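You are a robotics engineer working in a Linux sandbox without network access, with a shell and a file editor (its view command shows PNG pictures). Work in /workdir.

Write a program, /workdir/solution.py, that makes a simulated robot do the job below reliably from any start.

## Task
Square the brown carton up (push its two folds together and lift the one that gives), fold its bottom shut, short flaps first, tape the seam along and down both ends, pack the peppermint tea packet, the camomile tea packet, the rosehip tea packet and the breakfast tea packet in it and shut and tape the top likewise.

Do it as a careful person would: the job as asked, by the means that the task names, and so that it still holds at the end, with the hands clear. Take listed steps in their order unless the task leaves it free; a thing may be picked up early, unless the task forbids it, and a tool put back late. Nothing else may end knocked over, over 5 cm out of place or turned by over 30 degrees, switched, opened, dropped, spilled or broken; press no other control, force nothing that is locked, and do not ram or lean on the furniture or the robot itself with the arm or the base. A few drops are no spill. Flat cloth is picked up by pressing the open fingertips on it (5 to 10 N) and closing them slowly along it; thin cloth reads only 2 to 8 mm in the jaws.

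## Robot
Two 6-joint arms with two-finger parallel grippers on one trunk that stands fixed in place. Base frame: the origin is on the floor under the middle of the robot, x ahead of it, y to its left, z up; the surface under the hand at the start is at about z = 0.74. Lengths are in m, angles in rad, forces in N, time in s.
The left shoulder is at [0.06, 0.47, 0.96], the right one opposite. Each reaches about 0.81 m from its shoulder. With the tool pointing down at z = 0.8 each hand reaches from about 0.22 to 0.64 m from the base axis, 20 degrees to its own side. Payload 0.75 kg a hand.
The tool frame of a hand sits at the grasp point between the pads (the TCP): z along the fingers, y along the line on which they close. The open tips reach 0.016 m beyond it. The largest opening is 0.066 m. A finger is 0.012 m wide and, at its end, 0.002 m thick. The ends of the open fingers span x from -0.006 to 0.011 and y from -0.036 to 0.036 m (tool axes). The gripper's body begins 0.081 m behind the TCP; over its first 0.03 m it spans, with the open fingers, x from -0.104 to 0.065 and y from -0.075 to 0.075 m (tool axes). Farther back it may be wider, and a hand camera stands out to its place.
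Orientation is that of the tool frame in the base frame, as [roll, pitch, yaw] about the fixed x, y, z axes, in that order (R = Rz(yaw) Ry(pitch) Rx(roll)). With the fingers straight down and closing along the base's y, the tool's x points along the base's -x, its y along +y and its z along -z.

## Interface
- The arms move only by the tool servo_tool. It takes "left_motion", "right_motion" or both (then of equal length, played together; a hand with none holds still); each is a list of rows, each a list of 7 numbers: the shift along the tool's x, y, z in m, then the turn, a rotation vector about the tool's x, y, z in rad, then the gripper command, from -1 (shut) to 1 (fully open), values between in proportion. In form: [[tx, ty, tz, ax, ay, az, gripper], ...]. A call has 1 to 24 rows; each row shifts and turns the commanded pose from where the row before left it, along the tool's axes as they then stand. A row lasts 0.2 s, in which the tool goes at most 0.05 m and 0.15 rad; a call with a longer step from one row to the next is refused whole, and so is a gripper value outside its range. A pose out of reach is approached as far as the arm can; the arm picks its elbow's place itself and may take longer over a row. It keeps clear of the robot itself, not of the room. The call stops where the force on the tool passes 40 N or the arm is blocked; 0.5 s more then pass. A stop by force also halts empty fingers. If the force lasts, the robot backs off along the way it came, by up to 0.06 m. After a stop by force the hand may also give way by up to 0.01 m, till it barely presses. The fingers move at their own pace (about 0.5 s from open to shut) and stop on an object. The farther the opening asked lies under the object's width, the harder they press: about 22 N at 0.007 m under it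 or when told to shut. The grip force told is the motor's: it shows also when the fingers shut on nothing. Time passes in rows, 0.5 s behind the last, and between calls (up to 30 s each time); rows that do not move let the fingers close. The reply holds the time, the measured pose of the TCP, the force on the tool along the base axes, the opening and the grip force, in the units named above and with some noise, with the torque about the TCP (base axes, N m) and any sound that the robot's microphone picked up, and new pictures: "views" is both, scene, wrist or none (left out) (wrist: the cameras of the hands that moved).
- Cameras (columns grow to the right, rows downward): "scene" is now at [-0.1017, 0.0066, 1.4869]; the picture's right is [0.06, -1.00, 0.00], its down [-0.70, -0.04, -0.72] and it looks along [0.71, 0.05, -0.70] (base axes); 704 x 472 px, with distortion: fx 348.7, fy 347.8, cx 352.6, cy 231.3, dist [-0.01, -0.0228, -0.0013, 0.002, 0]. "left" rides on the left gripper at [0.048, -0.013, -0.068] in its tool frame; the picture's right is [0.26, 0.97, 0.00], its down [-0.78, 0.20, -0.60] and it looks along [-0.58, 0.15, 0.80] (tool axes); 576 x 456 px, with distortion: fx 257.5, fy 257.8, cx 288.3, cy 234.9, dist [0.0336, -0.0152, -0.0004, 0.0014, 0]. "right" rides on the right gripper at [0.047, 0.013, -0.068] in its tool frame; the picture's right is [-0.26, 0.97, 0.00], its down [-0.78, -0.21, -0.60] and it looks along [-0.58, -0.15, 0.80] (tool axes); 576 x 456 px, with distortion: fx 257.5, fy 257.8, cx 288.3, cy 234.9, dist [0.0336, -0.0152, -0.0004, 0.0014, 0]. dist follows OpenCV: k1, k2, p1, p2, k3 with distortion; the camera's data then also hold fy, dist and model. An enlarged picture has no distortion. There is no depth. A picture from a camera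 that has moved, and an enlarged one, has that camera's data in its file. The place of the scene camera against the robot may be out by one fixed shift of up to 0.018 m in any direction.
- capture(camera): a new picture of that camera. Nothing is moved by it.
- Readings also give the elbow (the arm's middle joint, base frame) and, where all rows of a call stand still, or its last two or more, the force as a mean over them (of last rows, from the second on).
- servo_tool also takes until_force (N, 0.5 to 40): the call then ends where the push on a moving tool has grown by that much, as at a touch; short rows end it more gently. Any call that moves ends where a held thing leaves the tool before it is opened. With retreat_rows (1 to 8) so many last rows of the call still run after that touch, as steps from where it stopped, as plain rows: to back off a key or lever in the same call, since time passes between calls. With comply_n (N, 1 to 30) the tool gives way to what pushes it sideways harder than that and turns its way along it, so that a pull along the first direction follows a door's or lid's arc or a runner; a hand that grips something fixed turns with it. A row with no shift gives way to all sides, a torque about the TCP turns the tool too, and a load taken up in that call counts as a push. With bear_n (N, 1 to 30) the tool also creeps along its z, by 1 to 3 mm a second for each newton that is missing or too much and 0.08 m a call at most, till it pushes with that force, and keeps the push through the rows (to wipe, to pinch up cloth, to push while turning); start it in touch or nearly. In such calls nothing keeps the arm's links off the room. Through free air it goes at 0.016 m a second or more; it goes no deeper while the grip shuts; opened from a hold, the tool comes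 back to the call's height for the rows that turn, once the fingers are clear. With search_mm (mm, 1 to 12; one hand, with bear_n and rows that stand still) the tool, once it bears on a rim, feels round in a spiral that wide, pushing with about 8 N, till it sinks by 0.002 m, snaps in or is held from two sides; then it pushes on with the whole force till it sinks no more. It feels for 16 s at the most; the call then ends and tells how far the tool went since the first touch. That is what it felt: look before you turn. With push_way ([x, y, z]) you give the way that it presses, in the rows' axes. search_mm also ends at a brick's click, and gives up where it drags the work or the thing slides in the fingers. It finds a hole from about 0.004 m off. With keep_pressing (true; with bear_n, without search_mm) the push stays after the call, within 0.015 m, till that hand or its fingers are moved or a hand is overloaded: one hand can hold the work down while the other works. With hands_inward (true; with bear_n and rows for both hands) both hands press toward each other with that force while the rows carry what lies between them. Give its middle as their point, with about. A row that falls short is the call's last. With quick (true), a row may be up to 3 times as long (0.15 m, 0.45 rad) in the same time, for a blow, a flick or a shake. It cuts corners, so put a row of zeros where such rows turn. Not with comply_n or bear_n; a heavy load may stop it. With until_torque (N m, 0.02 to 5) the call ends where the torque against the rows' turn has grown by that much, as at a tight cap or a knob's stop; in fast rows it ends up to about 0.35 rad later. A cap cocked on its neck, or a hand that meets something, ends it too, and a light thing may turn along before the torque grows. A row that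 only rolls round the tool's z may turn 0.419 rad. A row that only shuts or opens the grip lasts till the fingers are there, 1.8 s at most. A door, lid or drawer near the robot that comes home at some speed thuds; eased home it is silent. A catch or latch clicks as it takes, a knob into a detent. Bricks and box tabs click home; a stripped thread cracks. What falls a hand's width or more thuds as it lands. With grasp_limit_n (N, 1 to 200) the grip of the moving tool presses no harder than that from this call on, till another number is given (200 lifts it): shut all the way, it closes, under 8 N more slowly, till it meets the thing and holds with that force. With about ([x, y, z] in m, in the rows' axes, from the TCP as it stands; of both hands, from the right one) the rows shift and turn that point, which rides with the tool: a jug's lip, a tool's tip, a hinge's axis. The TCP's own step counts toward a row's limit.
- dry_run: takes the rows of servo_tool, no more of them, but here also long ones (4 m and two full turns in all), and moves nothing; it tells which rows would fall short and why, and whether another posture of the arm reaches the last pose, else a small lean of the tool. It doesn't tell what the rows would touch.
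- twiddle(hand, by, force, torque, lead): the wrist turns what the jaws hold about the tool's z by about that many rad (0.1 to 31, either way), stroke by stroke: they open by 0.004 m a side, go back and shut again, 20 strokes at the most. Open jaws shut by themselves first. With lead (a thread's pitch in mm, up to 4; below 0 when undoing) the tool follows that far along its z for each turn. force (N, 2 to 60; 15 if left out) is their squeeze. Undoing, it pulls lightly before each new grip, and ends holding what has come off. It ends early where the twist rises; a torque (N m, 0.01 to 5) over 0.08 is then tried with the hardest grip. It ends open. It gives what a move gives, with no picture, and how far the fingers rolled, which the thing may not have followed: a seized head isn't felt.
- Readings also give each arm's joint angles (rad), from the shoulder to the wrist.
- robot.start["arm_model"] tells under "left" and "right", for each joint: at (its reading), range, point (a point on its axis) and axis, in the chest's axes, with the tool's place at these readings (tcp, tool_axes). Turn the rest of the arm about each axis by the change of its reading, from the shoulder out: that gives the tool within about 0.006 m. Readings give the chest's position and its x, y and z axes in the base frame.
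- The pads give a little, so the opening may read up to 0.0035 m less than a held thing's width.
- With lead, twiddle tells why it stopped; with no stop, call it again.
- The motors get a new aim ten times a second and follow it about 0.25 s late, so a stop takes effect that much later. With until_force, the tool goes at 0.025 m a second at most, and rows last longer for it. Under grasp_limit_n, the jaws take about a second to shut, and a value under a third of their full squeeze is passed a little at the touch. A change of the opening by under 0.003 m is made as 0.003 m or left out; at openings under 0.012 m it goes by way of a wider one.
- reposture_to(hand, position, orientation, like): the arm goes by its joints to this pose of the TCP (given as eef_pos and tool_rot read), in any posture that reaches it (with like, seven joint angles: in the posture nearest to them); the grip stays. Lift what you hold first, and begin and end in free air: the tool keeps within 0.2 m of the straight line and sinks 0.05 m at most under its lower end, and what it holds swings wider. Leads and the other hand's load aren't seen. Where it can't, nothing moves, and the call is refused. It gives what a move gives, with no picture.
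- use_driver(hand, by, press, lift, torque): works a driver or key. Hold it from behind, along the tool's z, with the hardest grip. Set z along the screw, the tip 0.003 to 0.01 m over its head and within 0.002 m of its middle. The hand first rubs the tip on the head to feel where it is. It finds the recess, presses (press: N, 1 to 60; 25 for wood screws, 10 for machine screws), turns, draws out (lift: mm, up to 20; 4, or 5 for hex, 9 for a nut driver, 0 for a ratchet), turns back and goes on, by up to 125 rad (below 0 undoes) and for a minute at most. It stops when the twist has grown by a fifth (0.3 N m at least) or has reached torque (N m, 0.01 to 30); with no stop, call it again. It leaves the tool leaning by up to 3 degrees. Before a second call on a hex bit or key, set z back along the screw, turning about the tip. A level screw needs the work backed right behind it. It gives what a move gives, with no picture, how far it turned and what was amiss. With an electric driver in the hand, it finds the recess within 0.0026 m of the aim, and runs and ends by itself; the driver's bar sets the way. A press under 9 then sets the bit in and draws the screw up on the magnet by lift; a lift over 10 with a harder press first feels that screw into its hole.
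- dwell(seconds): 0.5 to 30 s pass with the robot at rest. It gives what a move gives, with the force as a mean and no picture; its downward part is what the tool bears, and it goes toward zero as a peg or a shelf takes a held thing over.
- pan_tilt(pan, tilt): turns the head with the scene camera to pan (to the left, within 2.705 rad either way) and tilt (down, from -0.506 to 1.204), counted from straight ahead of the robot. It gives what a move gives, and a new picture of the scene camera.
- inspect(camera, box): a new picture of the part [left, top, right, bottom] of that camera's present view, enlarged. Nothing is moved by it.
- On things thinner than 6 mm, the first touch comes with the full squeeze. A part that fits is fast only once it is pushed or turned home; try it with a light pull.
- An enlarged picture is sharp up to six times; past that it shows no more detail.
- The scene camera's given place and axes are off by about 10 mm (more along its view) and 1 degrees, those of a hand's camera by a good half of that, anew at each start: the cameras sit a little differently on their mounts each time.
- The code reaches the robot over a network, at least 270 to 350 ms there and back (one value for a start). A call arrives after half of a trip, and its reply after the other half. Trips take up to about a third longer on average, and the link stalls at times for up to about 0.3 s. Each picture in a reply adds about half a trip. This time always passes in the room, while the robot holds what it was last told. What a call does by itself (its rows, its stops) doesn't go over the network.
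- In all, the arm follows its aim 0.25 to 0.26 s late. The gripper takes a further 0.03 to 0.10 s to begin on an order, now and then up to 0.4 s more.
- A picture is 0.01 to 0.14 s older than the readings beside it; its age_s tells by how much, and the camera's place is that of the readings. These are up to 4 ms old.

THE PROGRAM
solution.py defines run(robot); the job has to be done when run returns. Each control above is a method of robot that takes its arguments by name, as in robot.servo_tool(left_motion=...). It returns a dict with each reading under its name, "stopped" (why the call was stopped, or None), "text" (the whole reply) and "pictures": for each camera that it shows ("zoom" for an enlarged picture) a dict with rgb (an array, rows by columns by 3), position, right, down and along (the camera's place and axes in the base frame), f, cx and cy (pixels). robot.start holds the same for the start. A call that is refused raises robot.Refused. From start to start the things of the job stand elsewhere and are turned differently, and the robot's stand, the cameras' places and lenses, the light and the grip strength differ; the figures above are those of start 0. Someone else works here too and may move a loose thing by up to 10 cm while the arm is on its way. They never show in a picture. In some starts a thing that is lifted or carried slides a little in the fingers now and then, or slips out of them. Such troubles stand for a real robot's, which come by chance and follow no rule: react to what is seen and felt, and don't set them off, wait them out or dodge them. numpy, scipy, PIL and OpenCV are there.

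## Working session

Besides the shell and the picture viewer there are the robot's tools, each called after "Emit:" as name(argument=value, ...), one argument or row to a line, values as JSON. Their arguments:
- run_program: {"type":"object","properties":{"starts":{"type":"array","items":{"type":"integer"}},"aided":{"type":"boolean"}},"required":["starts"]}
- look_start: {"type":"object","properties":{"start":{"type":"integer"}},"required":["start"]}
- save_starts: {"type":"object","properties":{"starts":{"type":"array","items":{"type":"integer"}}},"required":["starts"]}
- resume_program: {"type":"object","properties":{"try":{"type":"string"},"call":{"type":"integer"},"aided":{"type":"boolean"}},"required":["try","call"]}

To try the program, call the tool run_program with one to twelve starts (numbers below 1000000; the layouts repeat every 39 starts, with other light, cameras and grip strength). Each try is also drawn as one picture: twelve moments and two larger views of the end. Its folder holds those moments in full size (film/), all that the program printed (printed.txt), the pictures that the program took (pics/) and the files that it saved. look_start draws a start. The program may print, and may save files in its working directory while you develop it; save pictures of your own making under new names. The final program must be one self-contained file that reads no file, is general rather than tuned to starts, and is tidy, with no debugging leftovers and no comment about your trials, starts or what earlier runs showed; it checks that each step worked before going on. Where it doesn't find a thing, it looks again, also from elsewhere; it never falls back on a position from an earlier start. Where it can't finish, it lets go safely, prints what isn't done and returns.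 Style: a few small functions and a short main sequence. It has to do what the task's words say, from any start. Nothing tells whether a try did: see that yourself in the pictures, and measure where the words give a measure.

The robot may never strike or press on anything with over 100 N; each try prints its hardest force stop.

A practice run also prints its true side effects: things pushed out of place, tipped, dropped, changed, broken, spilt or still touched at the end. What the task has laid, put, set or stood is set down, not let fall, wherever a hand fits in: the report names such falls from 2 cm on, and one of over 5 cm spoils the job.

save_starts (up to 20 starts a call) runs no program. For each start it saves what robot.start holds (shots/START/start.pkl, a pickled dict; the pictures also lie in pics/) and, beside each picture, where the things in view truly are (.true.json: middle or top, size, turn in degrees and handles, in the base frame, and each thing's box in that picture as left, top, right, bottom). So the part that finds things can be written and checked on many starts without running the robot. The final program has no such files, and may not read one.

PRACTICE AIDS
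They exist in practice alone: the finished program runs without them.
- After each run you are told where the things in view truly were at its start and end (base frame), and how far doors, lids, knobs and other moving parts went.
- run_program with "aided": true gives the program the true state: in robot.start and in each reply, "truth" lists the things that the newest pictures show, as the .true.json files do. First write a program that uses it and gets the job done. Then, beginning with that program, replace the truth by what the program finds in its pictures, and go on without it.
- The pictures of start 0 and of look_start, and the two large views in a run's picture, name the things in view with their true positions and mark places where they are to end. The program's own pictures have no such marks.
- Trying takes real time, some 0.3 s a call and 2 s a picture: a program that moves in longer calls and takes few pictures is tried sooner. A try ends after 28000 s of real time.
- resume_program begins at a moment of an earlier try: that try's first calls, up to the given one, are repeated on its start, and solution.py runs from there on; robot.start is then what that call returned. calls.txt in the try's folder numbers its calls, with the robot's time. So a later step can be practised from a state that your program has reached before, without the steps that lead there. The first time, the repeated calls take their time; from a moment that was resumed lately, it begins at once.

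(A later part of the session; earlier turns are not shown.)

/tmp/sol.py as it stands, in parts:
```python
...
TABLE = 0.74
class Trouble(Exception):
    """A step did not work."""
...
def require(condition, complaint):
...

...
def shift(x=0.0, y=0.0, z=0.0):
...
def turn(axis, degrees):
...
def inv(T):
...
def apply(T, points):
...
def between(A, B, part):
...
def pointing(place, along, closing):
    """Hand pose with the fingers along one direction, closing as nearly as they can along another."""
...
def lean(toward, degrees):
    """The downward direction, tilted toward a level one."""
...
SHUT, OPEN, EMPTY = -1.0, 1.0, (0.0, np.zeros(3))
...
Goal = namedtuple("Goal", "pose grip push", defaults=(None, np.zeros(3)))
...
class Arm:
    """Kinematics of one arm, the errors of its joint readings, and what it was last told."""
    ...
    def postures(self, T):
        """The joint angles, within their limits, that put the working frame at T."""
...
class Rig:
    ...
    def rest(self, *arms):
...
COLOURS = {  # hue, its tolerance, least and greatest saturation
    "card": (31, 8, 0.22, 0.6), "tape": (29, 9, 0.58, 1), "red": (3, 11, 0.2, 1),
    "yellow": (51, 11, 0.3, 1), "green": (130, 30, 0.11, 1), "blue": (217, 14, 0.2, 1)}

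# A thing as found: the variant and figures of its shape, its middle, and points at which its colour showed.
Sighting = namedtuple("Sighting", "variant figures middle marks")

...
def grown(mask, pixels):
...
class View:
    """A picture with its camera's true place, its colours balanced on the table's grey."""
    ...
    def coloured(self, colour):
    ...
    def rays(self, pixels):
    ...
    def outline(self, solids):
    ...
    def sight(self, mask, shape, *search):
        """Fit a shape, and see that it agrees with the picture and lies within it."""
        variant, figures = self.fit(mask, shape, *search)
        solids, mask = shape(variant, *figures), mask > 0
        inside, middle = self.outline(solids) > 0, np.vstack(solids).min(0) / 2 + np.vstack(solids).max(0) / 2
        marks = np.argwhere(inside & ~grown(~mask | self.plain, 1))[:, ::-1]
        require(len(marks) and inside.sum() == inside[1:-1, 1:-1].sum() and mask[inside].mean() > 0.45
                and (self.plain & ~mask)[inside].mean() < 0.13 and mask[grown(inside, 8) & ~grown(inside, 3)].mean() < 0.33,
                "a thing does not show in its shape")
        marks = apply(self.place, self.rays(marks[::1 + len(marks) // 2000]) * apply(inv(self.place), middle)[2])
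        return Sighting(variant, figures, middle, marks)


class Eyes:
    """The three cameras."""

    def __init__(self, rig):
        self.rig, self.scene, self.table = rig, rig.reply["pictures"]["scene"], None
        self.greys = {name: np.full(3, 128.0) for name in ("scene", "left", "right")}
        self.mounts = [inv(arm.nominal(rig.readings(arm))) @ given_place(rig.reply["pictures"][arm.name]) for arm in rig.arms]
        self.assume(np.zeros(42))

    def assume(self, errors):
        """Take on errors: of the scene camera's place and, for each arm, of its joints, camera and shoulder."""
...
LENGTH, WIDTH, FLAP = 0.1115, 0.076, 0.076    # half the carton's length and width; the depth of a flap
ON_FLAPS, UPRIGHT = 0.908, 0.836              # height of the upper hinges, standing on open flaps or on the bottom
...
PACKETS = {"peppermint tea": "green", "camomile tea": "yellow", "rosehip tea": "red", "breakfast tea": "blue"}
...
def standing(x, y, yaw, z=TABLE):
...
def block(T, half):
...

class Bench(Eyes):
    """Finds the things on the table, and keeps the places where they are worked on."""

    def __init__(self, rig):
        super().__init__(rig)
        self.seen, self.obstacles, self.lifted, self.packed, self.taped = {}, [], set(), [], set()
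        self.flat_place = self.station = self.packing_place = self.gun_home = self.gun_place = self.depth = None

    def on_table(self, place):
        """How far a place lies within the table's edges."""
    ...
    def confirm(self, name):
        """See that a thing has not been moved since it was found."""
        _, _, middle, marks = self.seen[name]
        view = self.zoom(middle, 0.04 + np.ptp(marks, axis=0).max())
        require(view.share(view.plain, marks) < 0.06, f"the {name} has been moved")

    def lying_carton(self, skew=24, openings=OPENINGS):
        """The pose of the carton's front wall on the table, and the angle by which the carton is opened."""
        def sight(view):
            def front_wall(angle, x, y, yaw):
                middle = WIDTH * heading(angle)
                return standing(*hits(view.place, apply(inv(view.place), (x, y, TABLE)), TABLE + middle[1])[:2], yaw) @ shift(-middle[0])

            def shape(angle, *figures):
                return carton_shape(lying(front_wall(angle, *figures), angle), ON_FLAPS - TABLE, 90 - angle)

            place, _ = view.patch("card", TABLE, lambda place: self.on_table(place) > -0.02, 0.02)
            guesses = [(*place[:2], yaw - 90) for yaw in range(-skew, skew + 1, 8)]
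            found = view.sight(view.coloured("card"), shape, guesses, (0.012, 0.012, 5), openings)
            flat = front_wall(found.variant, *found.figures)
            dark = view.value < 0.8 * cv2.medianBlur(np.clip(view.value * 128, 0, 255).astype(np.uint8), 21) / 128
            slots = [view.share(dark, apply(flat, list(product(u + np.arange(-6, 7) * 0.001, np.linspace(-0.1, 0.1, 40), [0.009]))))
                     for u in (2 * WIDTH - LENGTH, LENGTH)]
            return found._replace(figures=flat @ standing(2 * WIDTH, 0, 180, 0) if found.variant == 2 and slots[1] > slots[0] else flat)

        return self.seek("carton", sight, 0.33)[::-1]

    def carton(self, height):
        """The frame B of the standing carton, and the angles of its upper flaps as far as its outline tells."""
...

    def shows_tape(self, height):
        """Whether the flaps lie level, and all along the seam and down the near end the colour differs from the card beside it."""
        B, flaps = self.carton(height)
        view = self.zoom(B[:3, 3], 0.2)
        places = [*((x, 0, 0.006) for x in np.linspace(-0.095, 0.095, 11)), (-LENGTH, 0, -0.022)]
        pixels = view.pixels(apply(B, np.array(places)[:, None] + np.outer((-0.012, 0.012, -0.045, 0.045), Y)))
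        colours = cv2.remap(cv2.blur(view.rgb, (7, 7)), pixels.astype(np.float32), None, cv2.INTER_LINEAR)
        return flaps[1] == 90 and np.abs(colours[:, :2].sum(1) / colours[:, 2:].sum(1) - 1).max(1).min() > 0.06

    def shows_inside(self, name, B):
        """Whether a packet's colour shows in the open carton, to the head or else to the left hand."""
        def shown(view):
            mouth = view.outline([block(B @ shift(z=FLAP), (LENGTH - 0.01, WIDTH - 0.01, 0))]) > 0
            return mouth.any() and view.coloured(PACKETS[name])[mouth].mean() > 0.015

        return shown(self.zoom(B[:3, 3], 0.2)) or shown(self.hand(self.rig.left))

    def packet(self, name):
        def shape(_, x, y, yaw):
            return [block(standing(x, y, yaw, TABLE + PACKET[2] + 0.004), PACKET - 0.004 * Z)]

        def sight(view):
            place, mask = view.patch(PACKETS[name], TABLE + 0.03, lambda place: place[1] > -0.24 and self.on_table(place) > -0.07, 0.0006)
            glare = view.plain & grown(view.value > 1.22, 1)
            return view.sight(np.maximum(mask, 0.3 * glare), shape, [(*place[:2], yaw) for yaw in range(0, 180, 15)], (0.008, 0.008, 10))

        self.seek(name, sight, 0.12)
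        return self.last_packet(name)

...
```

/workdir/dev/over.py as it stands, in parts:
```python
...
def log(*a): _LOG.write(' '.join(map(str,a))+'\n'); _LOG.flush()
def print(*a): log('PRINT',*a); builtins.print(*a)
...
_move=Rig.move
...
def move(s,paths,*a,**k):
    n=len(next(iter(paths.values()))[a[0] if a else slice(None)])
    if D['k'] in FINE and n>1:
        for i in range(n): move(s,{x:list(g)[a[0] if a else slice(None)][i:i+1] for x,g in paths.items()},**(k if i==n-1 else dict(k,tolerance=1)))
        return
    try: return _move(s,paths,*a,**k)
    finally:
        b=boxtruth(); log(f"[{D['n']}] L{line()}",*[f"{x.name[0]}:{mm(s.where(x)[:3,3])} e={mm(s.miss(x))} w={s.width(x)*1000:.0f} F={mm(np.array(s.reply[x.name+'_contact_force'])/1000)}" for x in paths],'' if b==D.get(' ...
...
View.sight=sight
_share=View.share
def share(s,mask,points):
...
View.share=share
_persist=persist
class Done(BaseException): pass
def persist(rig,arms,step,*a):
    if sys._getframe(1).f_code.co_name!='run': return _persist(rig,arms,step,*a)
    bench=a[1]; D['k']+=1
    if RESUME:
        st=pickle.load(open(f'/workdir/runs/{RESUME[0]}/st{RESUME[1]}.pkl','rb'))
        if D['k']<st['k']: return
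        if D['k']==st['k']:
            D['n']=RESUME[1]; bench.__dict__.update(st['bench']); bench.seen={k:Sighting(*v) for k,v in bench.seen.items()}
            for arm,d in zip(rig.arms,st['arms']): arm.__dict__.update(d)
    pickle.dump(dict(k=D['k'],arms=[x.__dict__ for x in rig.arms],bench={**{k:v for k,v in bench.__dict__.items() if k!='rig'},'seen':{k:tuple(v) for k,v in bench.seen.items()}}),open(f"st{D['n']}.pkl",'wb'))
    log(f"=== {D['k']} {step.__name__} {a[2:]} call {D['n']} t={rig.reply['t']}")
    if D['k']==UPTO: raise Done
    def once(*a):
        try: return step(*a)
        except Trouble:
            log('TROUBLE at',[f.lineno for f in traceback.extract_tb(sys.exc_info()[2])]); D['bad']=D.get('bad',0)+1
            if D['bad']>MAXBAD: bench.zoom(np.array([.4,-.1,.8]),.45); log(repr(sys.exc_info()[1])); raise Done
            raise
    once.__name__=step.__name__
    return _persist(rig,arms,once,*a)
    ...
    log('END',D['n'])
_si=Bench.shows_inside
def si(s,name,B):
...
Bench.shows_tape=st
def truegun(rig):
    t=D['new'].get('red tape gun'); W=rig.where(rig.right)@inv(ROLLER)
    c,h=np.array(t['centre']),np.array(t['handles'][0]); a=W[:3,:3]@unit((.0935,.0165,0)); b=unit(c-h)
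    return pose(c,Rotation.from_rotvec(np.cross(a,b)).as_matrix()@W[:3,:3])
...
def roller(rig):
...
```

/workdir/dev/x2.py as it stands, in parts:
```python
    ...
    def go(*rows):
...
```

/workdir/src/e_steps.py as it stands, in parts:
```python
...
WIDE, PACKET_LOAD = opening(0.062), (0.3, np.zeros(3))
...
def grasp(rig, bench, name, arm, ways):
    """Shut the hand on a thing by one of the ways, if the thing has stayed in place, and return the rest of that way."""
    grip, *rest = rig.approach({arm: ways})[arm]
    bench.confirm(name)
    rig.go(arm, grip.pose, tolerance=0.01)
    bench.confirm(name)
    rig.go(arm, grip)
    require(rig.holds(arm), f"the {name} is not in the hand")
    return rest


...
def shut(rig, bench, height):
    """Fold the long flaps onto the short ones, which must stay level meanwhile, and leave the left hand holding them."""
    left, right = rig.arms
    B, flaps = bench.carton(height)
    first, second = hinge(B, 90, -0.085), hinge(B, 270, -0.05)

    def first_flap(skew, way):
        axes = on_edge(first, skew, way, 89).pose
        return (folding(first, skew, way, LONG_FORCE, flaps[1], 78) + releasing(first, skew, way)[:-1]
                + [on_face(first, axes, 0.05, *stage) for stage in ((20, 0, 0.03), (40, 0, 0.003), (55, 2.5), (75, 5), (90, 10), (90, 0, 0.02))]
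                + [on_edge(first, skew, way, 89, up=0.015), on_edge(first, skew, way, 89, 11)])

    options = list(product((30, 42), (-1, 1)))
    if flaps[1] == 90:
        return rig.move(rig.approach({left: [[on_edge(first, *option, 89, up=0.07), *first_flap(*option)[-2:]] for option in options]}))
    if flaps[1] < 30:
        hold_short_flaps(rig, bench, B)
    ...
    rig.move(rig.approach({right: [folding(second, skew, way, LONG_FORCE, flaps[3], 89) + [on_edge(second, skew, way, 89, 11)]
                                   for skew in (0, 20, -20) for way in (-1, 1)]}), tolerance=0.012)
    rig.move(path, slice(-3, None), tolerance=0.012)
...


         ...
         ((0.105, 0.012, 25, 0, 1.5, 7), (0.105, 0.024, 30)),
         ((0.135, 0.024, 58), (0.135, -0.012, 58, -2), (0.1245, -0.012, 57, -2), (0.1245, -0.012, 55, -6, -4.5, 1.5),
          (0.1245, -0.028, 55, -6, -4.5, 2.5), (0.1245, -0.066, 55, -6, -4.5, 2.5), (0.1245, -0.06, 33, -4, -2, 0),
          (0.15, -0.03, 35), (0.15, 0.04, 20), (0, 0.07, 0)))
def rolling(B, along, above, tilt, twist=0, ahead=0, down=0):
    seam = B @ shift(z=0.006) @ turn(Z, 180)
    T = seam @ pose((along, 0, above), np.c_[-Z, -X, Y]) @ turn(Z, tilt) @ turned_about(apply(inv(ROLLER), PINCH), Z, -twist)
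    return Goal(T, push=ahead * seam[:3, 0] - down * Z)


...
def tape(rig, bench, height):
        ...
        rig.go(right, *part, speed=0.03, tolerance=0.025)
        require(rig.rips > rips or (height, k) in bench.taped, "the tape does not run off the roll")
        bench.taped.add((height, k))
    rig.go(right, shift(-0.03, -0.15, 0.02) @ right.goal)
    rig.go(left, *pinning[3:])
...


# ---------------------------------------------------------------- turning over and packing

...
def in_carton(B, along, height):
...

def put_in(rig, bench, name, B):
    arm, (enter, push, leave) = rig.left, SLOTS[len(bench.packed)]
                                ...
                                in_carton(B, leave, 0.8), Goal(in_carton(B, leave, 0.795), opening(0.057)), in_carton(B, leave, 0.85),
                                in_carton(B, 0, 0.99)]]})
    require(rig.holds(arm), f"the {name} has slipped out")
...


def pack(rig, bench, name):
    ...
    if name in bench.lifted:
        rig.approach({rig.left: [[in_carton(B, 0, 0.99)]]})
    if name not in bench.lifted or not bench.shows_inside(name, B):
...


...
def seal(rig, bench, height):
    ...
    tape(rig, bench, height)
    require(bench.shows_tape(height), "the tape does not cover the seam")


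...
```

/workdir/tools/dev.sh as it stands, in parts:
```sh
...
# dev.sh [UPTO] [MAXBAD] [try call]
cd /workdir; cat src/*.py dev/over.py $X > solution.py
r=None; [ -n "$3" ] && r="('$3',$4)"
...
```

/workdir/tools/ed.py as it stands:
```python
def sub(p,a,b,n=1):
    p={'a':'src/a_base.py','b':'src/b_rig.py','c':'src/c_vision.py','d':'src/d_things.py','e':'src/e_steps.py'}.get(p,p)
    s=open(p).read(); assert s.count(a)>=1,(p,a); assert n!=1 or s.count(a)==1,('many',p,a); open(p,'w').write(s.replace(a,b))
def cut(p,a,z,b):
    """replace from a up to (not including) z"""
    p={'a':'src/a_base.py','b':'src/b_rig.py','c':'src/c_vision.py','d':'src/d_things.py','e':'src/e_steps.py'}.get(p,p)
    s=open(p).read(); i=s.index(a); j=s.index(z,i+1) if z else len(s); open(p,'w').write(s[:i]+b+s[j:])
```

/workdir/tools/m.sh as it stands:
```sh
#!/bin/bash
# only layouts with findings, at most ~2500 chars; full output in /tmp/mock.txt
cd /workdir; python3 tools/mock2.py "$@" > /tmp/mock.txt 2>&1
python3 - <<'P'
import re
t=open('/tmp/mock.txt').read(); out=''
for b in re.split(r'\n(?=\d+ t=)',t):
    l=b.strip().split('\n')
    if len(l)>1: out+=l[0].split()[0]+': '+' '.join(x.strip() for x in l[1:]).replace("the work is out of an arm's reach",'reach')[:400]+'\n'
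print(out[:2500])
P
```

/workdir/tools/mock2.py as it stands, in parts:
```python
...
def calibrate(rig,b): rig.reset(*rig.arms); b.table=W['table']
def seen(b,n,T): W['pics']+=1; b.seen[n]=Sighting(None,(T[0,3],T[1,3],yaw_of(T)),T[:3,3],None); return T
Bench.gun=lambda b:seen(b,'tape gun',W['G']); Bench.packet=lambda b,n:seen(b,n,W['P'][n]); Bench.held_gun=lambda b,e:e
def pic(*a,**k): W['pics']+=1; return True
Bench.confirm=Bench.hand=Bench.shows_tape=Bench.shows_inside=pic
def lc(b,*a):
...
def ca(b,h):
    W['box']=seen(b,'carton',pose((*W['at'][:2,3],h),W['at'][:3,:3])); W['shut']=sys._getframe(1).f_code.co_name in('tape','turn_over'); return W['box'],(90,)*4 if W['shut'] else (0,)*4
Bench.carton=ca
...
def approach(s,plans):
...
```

```bash
cd /workdir && cat > /tmp/e.py <<'EOF'
exec(open('tools/ed.py').read())
sub('c','''# A thing as found: the variant and figures of its shape, its middle, and points at which its colour showed.
Sighting = namedtuple("Sighting", "variant figures middle marks")''','''# A thing as found: the variant and figures of its shape, its middle, points in its colour, and bare points around it.
Sighting = namedtuple("Sighting", "variant figures middle marks margin")''')
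sub('c',"        marks = np.argwhere(inside & ~grown(~mask | self.plain, 1))[:, ::-1]\n        require(len(marks) and inside.sum()",
"        marks, margin = inside & ~grown(~mask | self.plain, 1), grown(inside, 20) & ~grown(inside | self.coloured(\"any\"), 3)\n        require(marks.any() and margin.any() and inside.sum()")
cut('c',"        marks = apply(self.place, self.rays(marks[","\n\nclass Eyes",'''        return Sighting(variant, figures, middle, *(self.points(region, middle) for region in (marks, margin)))

    def points(self, region, place):
        """Points that show in a region of the picture, as far away as a place."""
        pixels = np.argwhere(region)[::1 + region.sum() // 2000, ::-1]
        return apply(self.place, self.rays(pixels) * apply(inv(self.place), place)[2])
''')
sub('c','"red": (3, 11, 0.2, 1),\n','"red": (3, 11, 0.2, 1), "any": (0, 181, 0.27, 1),\n')
cut('d','''        """See that a thing has not been moved''',"    def lying_carton",'''        """See that a thing has not been moved since it was found. A doubt that a fresh look has dispelled is not raised again."""
        _, _, middle, marks, margin = self.seen[name]
        view = self.zoom(middle, 0.04 + np.ptp(marks, axis=0).max())
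        colour, bared = view.coloured("any") & (view.value > 0.35), view.share(view.plain, marks)
        moved = bared > 0.06 and (view.share(colour, margin) > 0.06 or bared > 2 * view.share(colour, marks))
        if moved and np.linalg.norm(middle - self.doubted) > 0.003:
            self.doubted = middle
            raise Trouble(f"the {name} has been moved")

''')
sub('d',"self.seen, self.obstacles, self.lifted, self.packed, self.taped = {}, [], set(), [], set()","self.seen, self.doubted, self.obstacles, self.lifted, self.packed = {}, np.zeros(3), [], set(), []")
cut('d',"    def shows_tape(","    def packet(self",'''    def shows_inside(self, name, B):
        """Whether the left hand, held over the open carton, sees a packet's colour in it."""
        view = self.hand(self.rig.left)
        floor = view.outline([block(shift(z=TABLE + 0.04 - UPRIGHT) @ B, (LENGTH, WIDTH, 0))]) > 0
        return view.coloured(PACKETS[name])[floor].mean() > 0.025

''')
sub('d','''class Bench(Eyes):
''','''def shows_tape(view, B, places):
    """Whether the carton is redder at each of these places than to either side of it."""
    redness = cv2.blur(view.rgb[..., 0] - view.rgb[..., 1], (7, 7))
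    pixels = view.pixels(apply(B, np.array(places)[:, None] + np.outer((-0.01, 0.01, -0.046, 0.046), Y)))
    samples = cv2.remap(redness, pixels.astype(np.float32), None, cv2.INTER_LINEAR)
    return np.all(samples[:, :2].sum(1) > 1.18 * samples[:, 2:].sum(1))


class Bench(Eyes):
''')
cut('e','''    bench.confirm(name)
    rig.go(arm, grip.pose, tolerance=0.01)''',"    rig.go(arm, grip)\n",'''    for T in (between(arm.goal, grip.pose, 0.72), grip.pose):
        bench.confirm(name)
        rig.go(arm, T, tolerance=0.01)
    bench.confirm(name)
''')
sub('e',"(90, 10), (90, 0, 0.02))]","(90, 10), (90, 0, 0.026))]")
sub('e',"89, up=0.015)","89, up=0.024)")
sub('e',"for skew in (0, 20, -20) for way in (-1, 1)]}), tolerance=0.012)","for skew in (0, 20, -20) for way in (-1, 1)]}), tolerance=0.019)")
sub('e',"""((0.135, 0.024, 58), (0.135, -0.012, 58, -2), (0.1245, -0.012, 57, -2), (0.1245, -0.012, 55, -6, -4.5, 1.5),
          (0.1245, -0.028, 55, -6, -4.5, 2.5), (0.1245, -0.066, 55, -6, -4.5, 2.5), (0.1245, -0.06, 33, -4, -2, 0),""",
"""((0.142, 0.026, 58), (0.142, -0.012, 58, -2), (0.1245, -0.012, 57, -2), (0.1245, -0.012, 55, -6, -4.5, 1.5),
          (0.1245, -0.028, 55, -6, -4.5, 2.5), (0.1245, -0.066, 55, -6, -4.5, 2.5), (0.1245, -0.06, 33, -4, -2, 0),""")
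sub('e',"""    seam = B @ shift(z=0.006) @ turn(Z, 180)
""","""    swerve = 0.009 * (along > LENGTH)   # leaning on the last end, the gun gives way sideways by so much
    seam = B @ shift(0, swerve, 0.006) @ turn(Z, 180)
""")
sub('e','''rig.rips > rips or (height, k) in bench.taped, "the tape does not run off the roll")
        bench.taped.add((height, k))
''','''rig.rips > rips, "the tape does not run off the roll")
''')
sub('e','''    require(bench.shows_tape(height), "the tape does not cover the seam")
''','''    check_tape(rig, bench, height)
''')
sub('e','''# ---------------------------------------------------------------- turning over''','''def check_tape(rig, bench, height):
    """Look at the seam and the near end with the head, and at the far end with the right hand."""
    B, _ = bench.carton(height)
    near, far = ([(end * LENGTH, 0, -down) for down in (0.014, 0.028, 0.044)] for end in (-1, 1))
    seam = [(along, 0, 0.006) for along in np.linspace(-0.095, 0.095, 11)]
    require(shows_tape(bench.zoom(B[:3, 3], 0.23), B, seam + near), "the seam or its near end lacks tape")
    rig.approach({rig.right: [[Goal(B @ pointing(far[1], (-0.6, across, -0.55), -X) @ shift(z=-0.13), OPEN)] for across in (0.6, 0.9)]})
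    require(shows_tape(bench.hand(rig.right), B, far), "the seam's far end lacks tape")
    rig.rest(rig.right)


# ---------------------------------------------------------------- turning over''')
sub('e',"                                in_carton(B, 0, 0.99)]]})","                                in_carton(B, leave, 0.93), over_carton(B)]]})")
sub('e',"[[in_carton(B, 0, 0.99)]]","[[Goal(over_carton(B), WIDE)]]")
sub('e','''def put_in(''','''def over_carton(B):
    return B @ pointing((0, -0.01, 0.14), lean(-Y, 10), X)


def put_in(''')
sub('tools/mock2.py',"Bench.confirm=Bench.hand=Bench.shows_tape=Bench.shows_inside=pic","Bench.confirm=Bench.hand=Bench.zoom=shows_tape=Bench.shows_inside=pic")
sub('tools/mock2.py',"T[:3,3],None)","T[:3,3],None,None)")
sub('tools/mock2.py',"in('tape','turn_over')","in('tape','check_tape','turn_over')")
cut('dev/over.py',"_si=Bench.shows_inside","def truegun",'''_hand=Bench.hand
def hand(s,arm): D['v']=_hand(s,arm); return D['v']
Bench.hand=hand
def si(s,name,B,old=Bench.shows_inside):
    r=old(s,name,B); v=D['v']; m=v.outline([block(shift(z=TABLE+0.04-UPRIGHT)@B,(LENGTH,WIDTH,0))])>0
    log(f"[{D['n']}] inside {name} {r}",*(f'{c[0]}{v.coloured(c)[m].mean()*100:.1f}' for c in PACKETS.values())); return r
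Bench.shows_inside=si
def shows_tape(view,B,places,old=shows_tape):
    px=view.pixels(apply(B,np.array(places)[:,None]+np.outer((-0.01,0.01,-0.046,0.046),Y))); c=cv2.remap(cv2.blur(view.rgb[...,0]-view.rgb[...,1],(7,7)),px.astype(np.float32),None,1); q=c[:,:2].sum(1)/(c[:,2:].sum(1)+1e-9)
    log('tape diffs' if len(q)>3 else 'far tape',*(f'{v:.1f}' for v in (*sorted(q[:-3])[:1],*q[-3:]))); return old(view,B,places)
''')
cut('dev/over.py',"_share=View.share","_persist=persist",'''def confirm(s,name,old=Bench.confirm):
    z=s.zoom
    def zoom(*a):
        v=z(*a); t=s.seen[name]; c=v.coloured('any')&(v.value>.35); q=v.share(v.plain,t.marks),v.share(c,t.margin),v.share(c,t.marks)
        if max(q[:2])>.03: log(f"[{D['n']}] confirm {name[:3]}",*(f'{x*100:.0f}' for x in q))
        return v
    s.zoom=zoom
    try: return old(s,name)
    finally: del s.zoom
Bench.confirm=confirm
''')
sub('dev/over.py',"bench.seen={k:Sighting(*v) for","bench.seen={k:Sighting(*(*v,v[-1])[:5]) for")
sub('dev/over.py',"    try: return _move(s,paths,*a,**k)\n",'''    if ROWS and k.get('speed')==.03 and k.get('tolerance')==.025:
        out=[]
        for g in paths[s.right]:
            r=s.rips; _move(s,{s.right:[g]},speed=.03,tolerance=1); out.append(roller(s)+'R'*(s.rips-r))
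        log('ROLL',*out)
        paths={s.right:paths[s.right][-1:]}
    try: return _move(s,paths,*a,**k)
''')
sub('dev/over.py',"FINE=()\n","FINE=(); ROWS=1\n")
EOF
python3 /tmp/e.py; tools/m.sh; python3 - <<'EOF'
exec(open('/workdir/dev/off.py').read())
a=Arm('right',-1)
for x in (.378,.435):
  for h in (ON_FLAPS,UPRIGHT):
    for cl in (-X,X):
        T=standing(x,-.12,-35,h)@pointing((LENGTH,0,-.028),(-.6,.6,-.55),cl)@shift(z=-.13); print(x,h,cl,T[:3,3],'camera side z',T[2,0].round(2),a.postures(T))
EOF
```

```text
0.378 0.908 [-1. -0. -0.] [ 0.49 -0.29  0.95] camera side z -0.74 [array([ 0.  ,  0.47,  1.55,  0.98,  1.46, -1.55]), array([ 0.  ,  0.47,  1.55, -2.16, -1.46,  1.6 ])]
0.378 0.908 [1. 0. 0.] [ 0.49 -0.29  0.95] camera side z 0.74 [array([0.  , 0.47, 1.55, 0.98, 1.46, 1.6 ]), array([ 0.  ,  0.47,  1.55, -2.16, -1.46, -1.55])]
0.378 0.836 [-1. -0. -0.] [ 0.49 -0.29  0.88] camera side z -0.74 [array([ 0.  ,  0.6 ,  1.61,  1.01,  1.36, -1.7 ]), array([ 0.  ,  0.6 ,  1.61, -2.14, -1.36,  1.44])]
0.378 0.836 [1. 0. 0.] [ 0.49 -0.29  0.88] camera side z 0.74 [array([0.  , 0.6 , 1.61, 1.01, 1.36, 1.44]), array([ 0.  ,  0.6 ,  1.61, -2.14, -1.36, -1.7 ])]
0.435 0.908 [-1. -0. -0.] [ 0.55 -0.29  0.95] camera side z -0.74 [array([ 0.  ,  0.66,  1.22,  0.97,  1.54, -1.43]), array([ 0.  ,  0.66,  1.22, -2.17, -1.54,  1.71])]
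0.435 0.908 [1. 0. 0.] [ 0.55 -0.29  0.95] camera side z 0.74 [array([0.  , 0.66, 1.22, 0.97, 1.54, 1.71]), array([ 0.  ,  0.66,  1.22, -2.17, -1.54, -1.43])]
0.435 0.836 [-1. -0. -0.] [ 0.55 -0.29  0.88] camera side z -0.74 [array([ 0.  ,  0.77,  1.29,  0.98,  1.45, -1.57]), array([ 0.  ,  0.77,  1.29, -2.16, -1.45,  1.57])]
0.435 0.836 [1. 0. 0.] [ 0.55 -0.29  0.88] camera side z 0.74 [array([0.  , 0.77, 1.29, 0.98, 1.45, 1.57]), array([ 0.  ,  0.77,  1.29, -2.16, -1.45, -1.57])]
```

```bash
cd /workdir && wc -l src/*.py dev/over.py && ls tools dev
```

```text
  230 src/a_base.py
  142 src/b_rig.py
  257 src/c_vision.py
  174 src/d_things.py
  612 src/e_steps.py
  142 dev/over.py
 1557 total
dev:
ba.py
ba2.py
ba3.py
cal12.pkl
cal28.pkl
cal_off.py
calib_study.py
chk.py
dbg.py
design.py
e1.py
e2.py
e3.py
e4.py
e5.py
e6.py
e7.py
e8.py
e9.py
f1.py
f2.py
f3.py
f4.py
f5.py
f6.py
f7.py
fr.py
fr2.py
fr3.py
g1.py
g2.py
gshape.py
h1.py
h2.py
h3.py
h4.py
h5.py
h6.py
h7.py
hd.py
hlib.py
k1.py
kin.py
layouts.pkl
layouts.py
lib0.py
loc16.pkl
loc28.pkl
loc5.pkl
off.py
over.py
pack1.py
pack2.py
scan1.py
scan2.py
scan3.py
scan4.py
shapes.py
tape_ok.py
vt.py
x1.py
x2.py

tools:
b.sh
cam.py
dev.sh
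ed.py
l.sh
last.sh
m.sh
mk.sh
mock.py
mock2.py
mont.py
p.sh
pic.py
q.sh
s.sh
t.sh
tp.py
```

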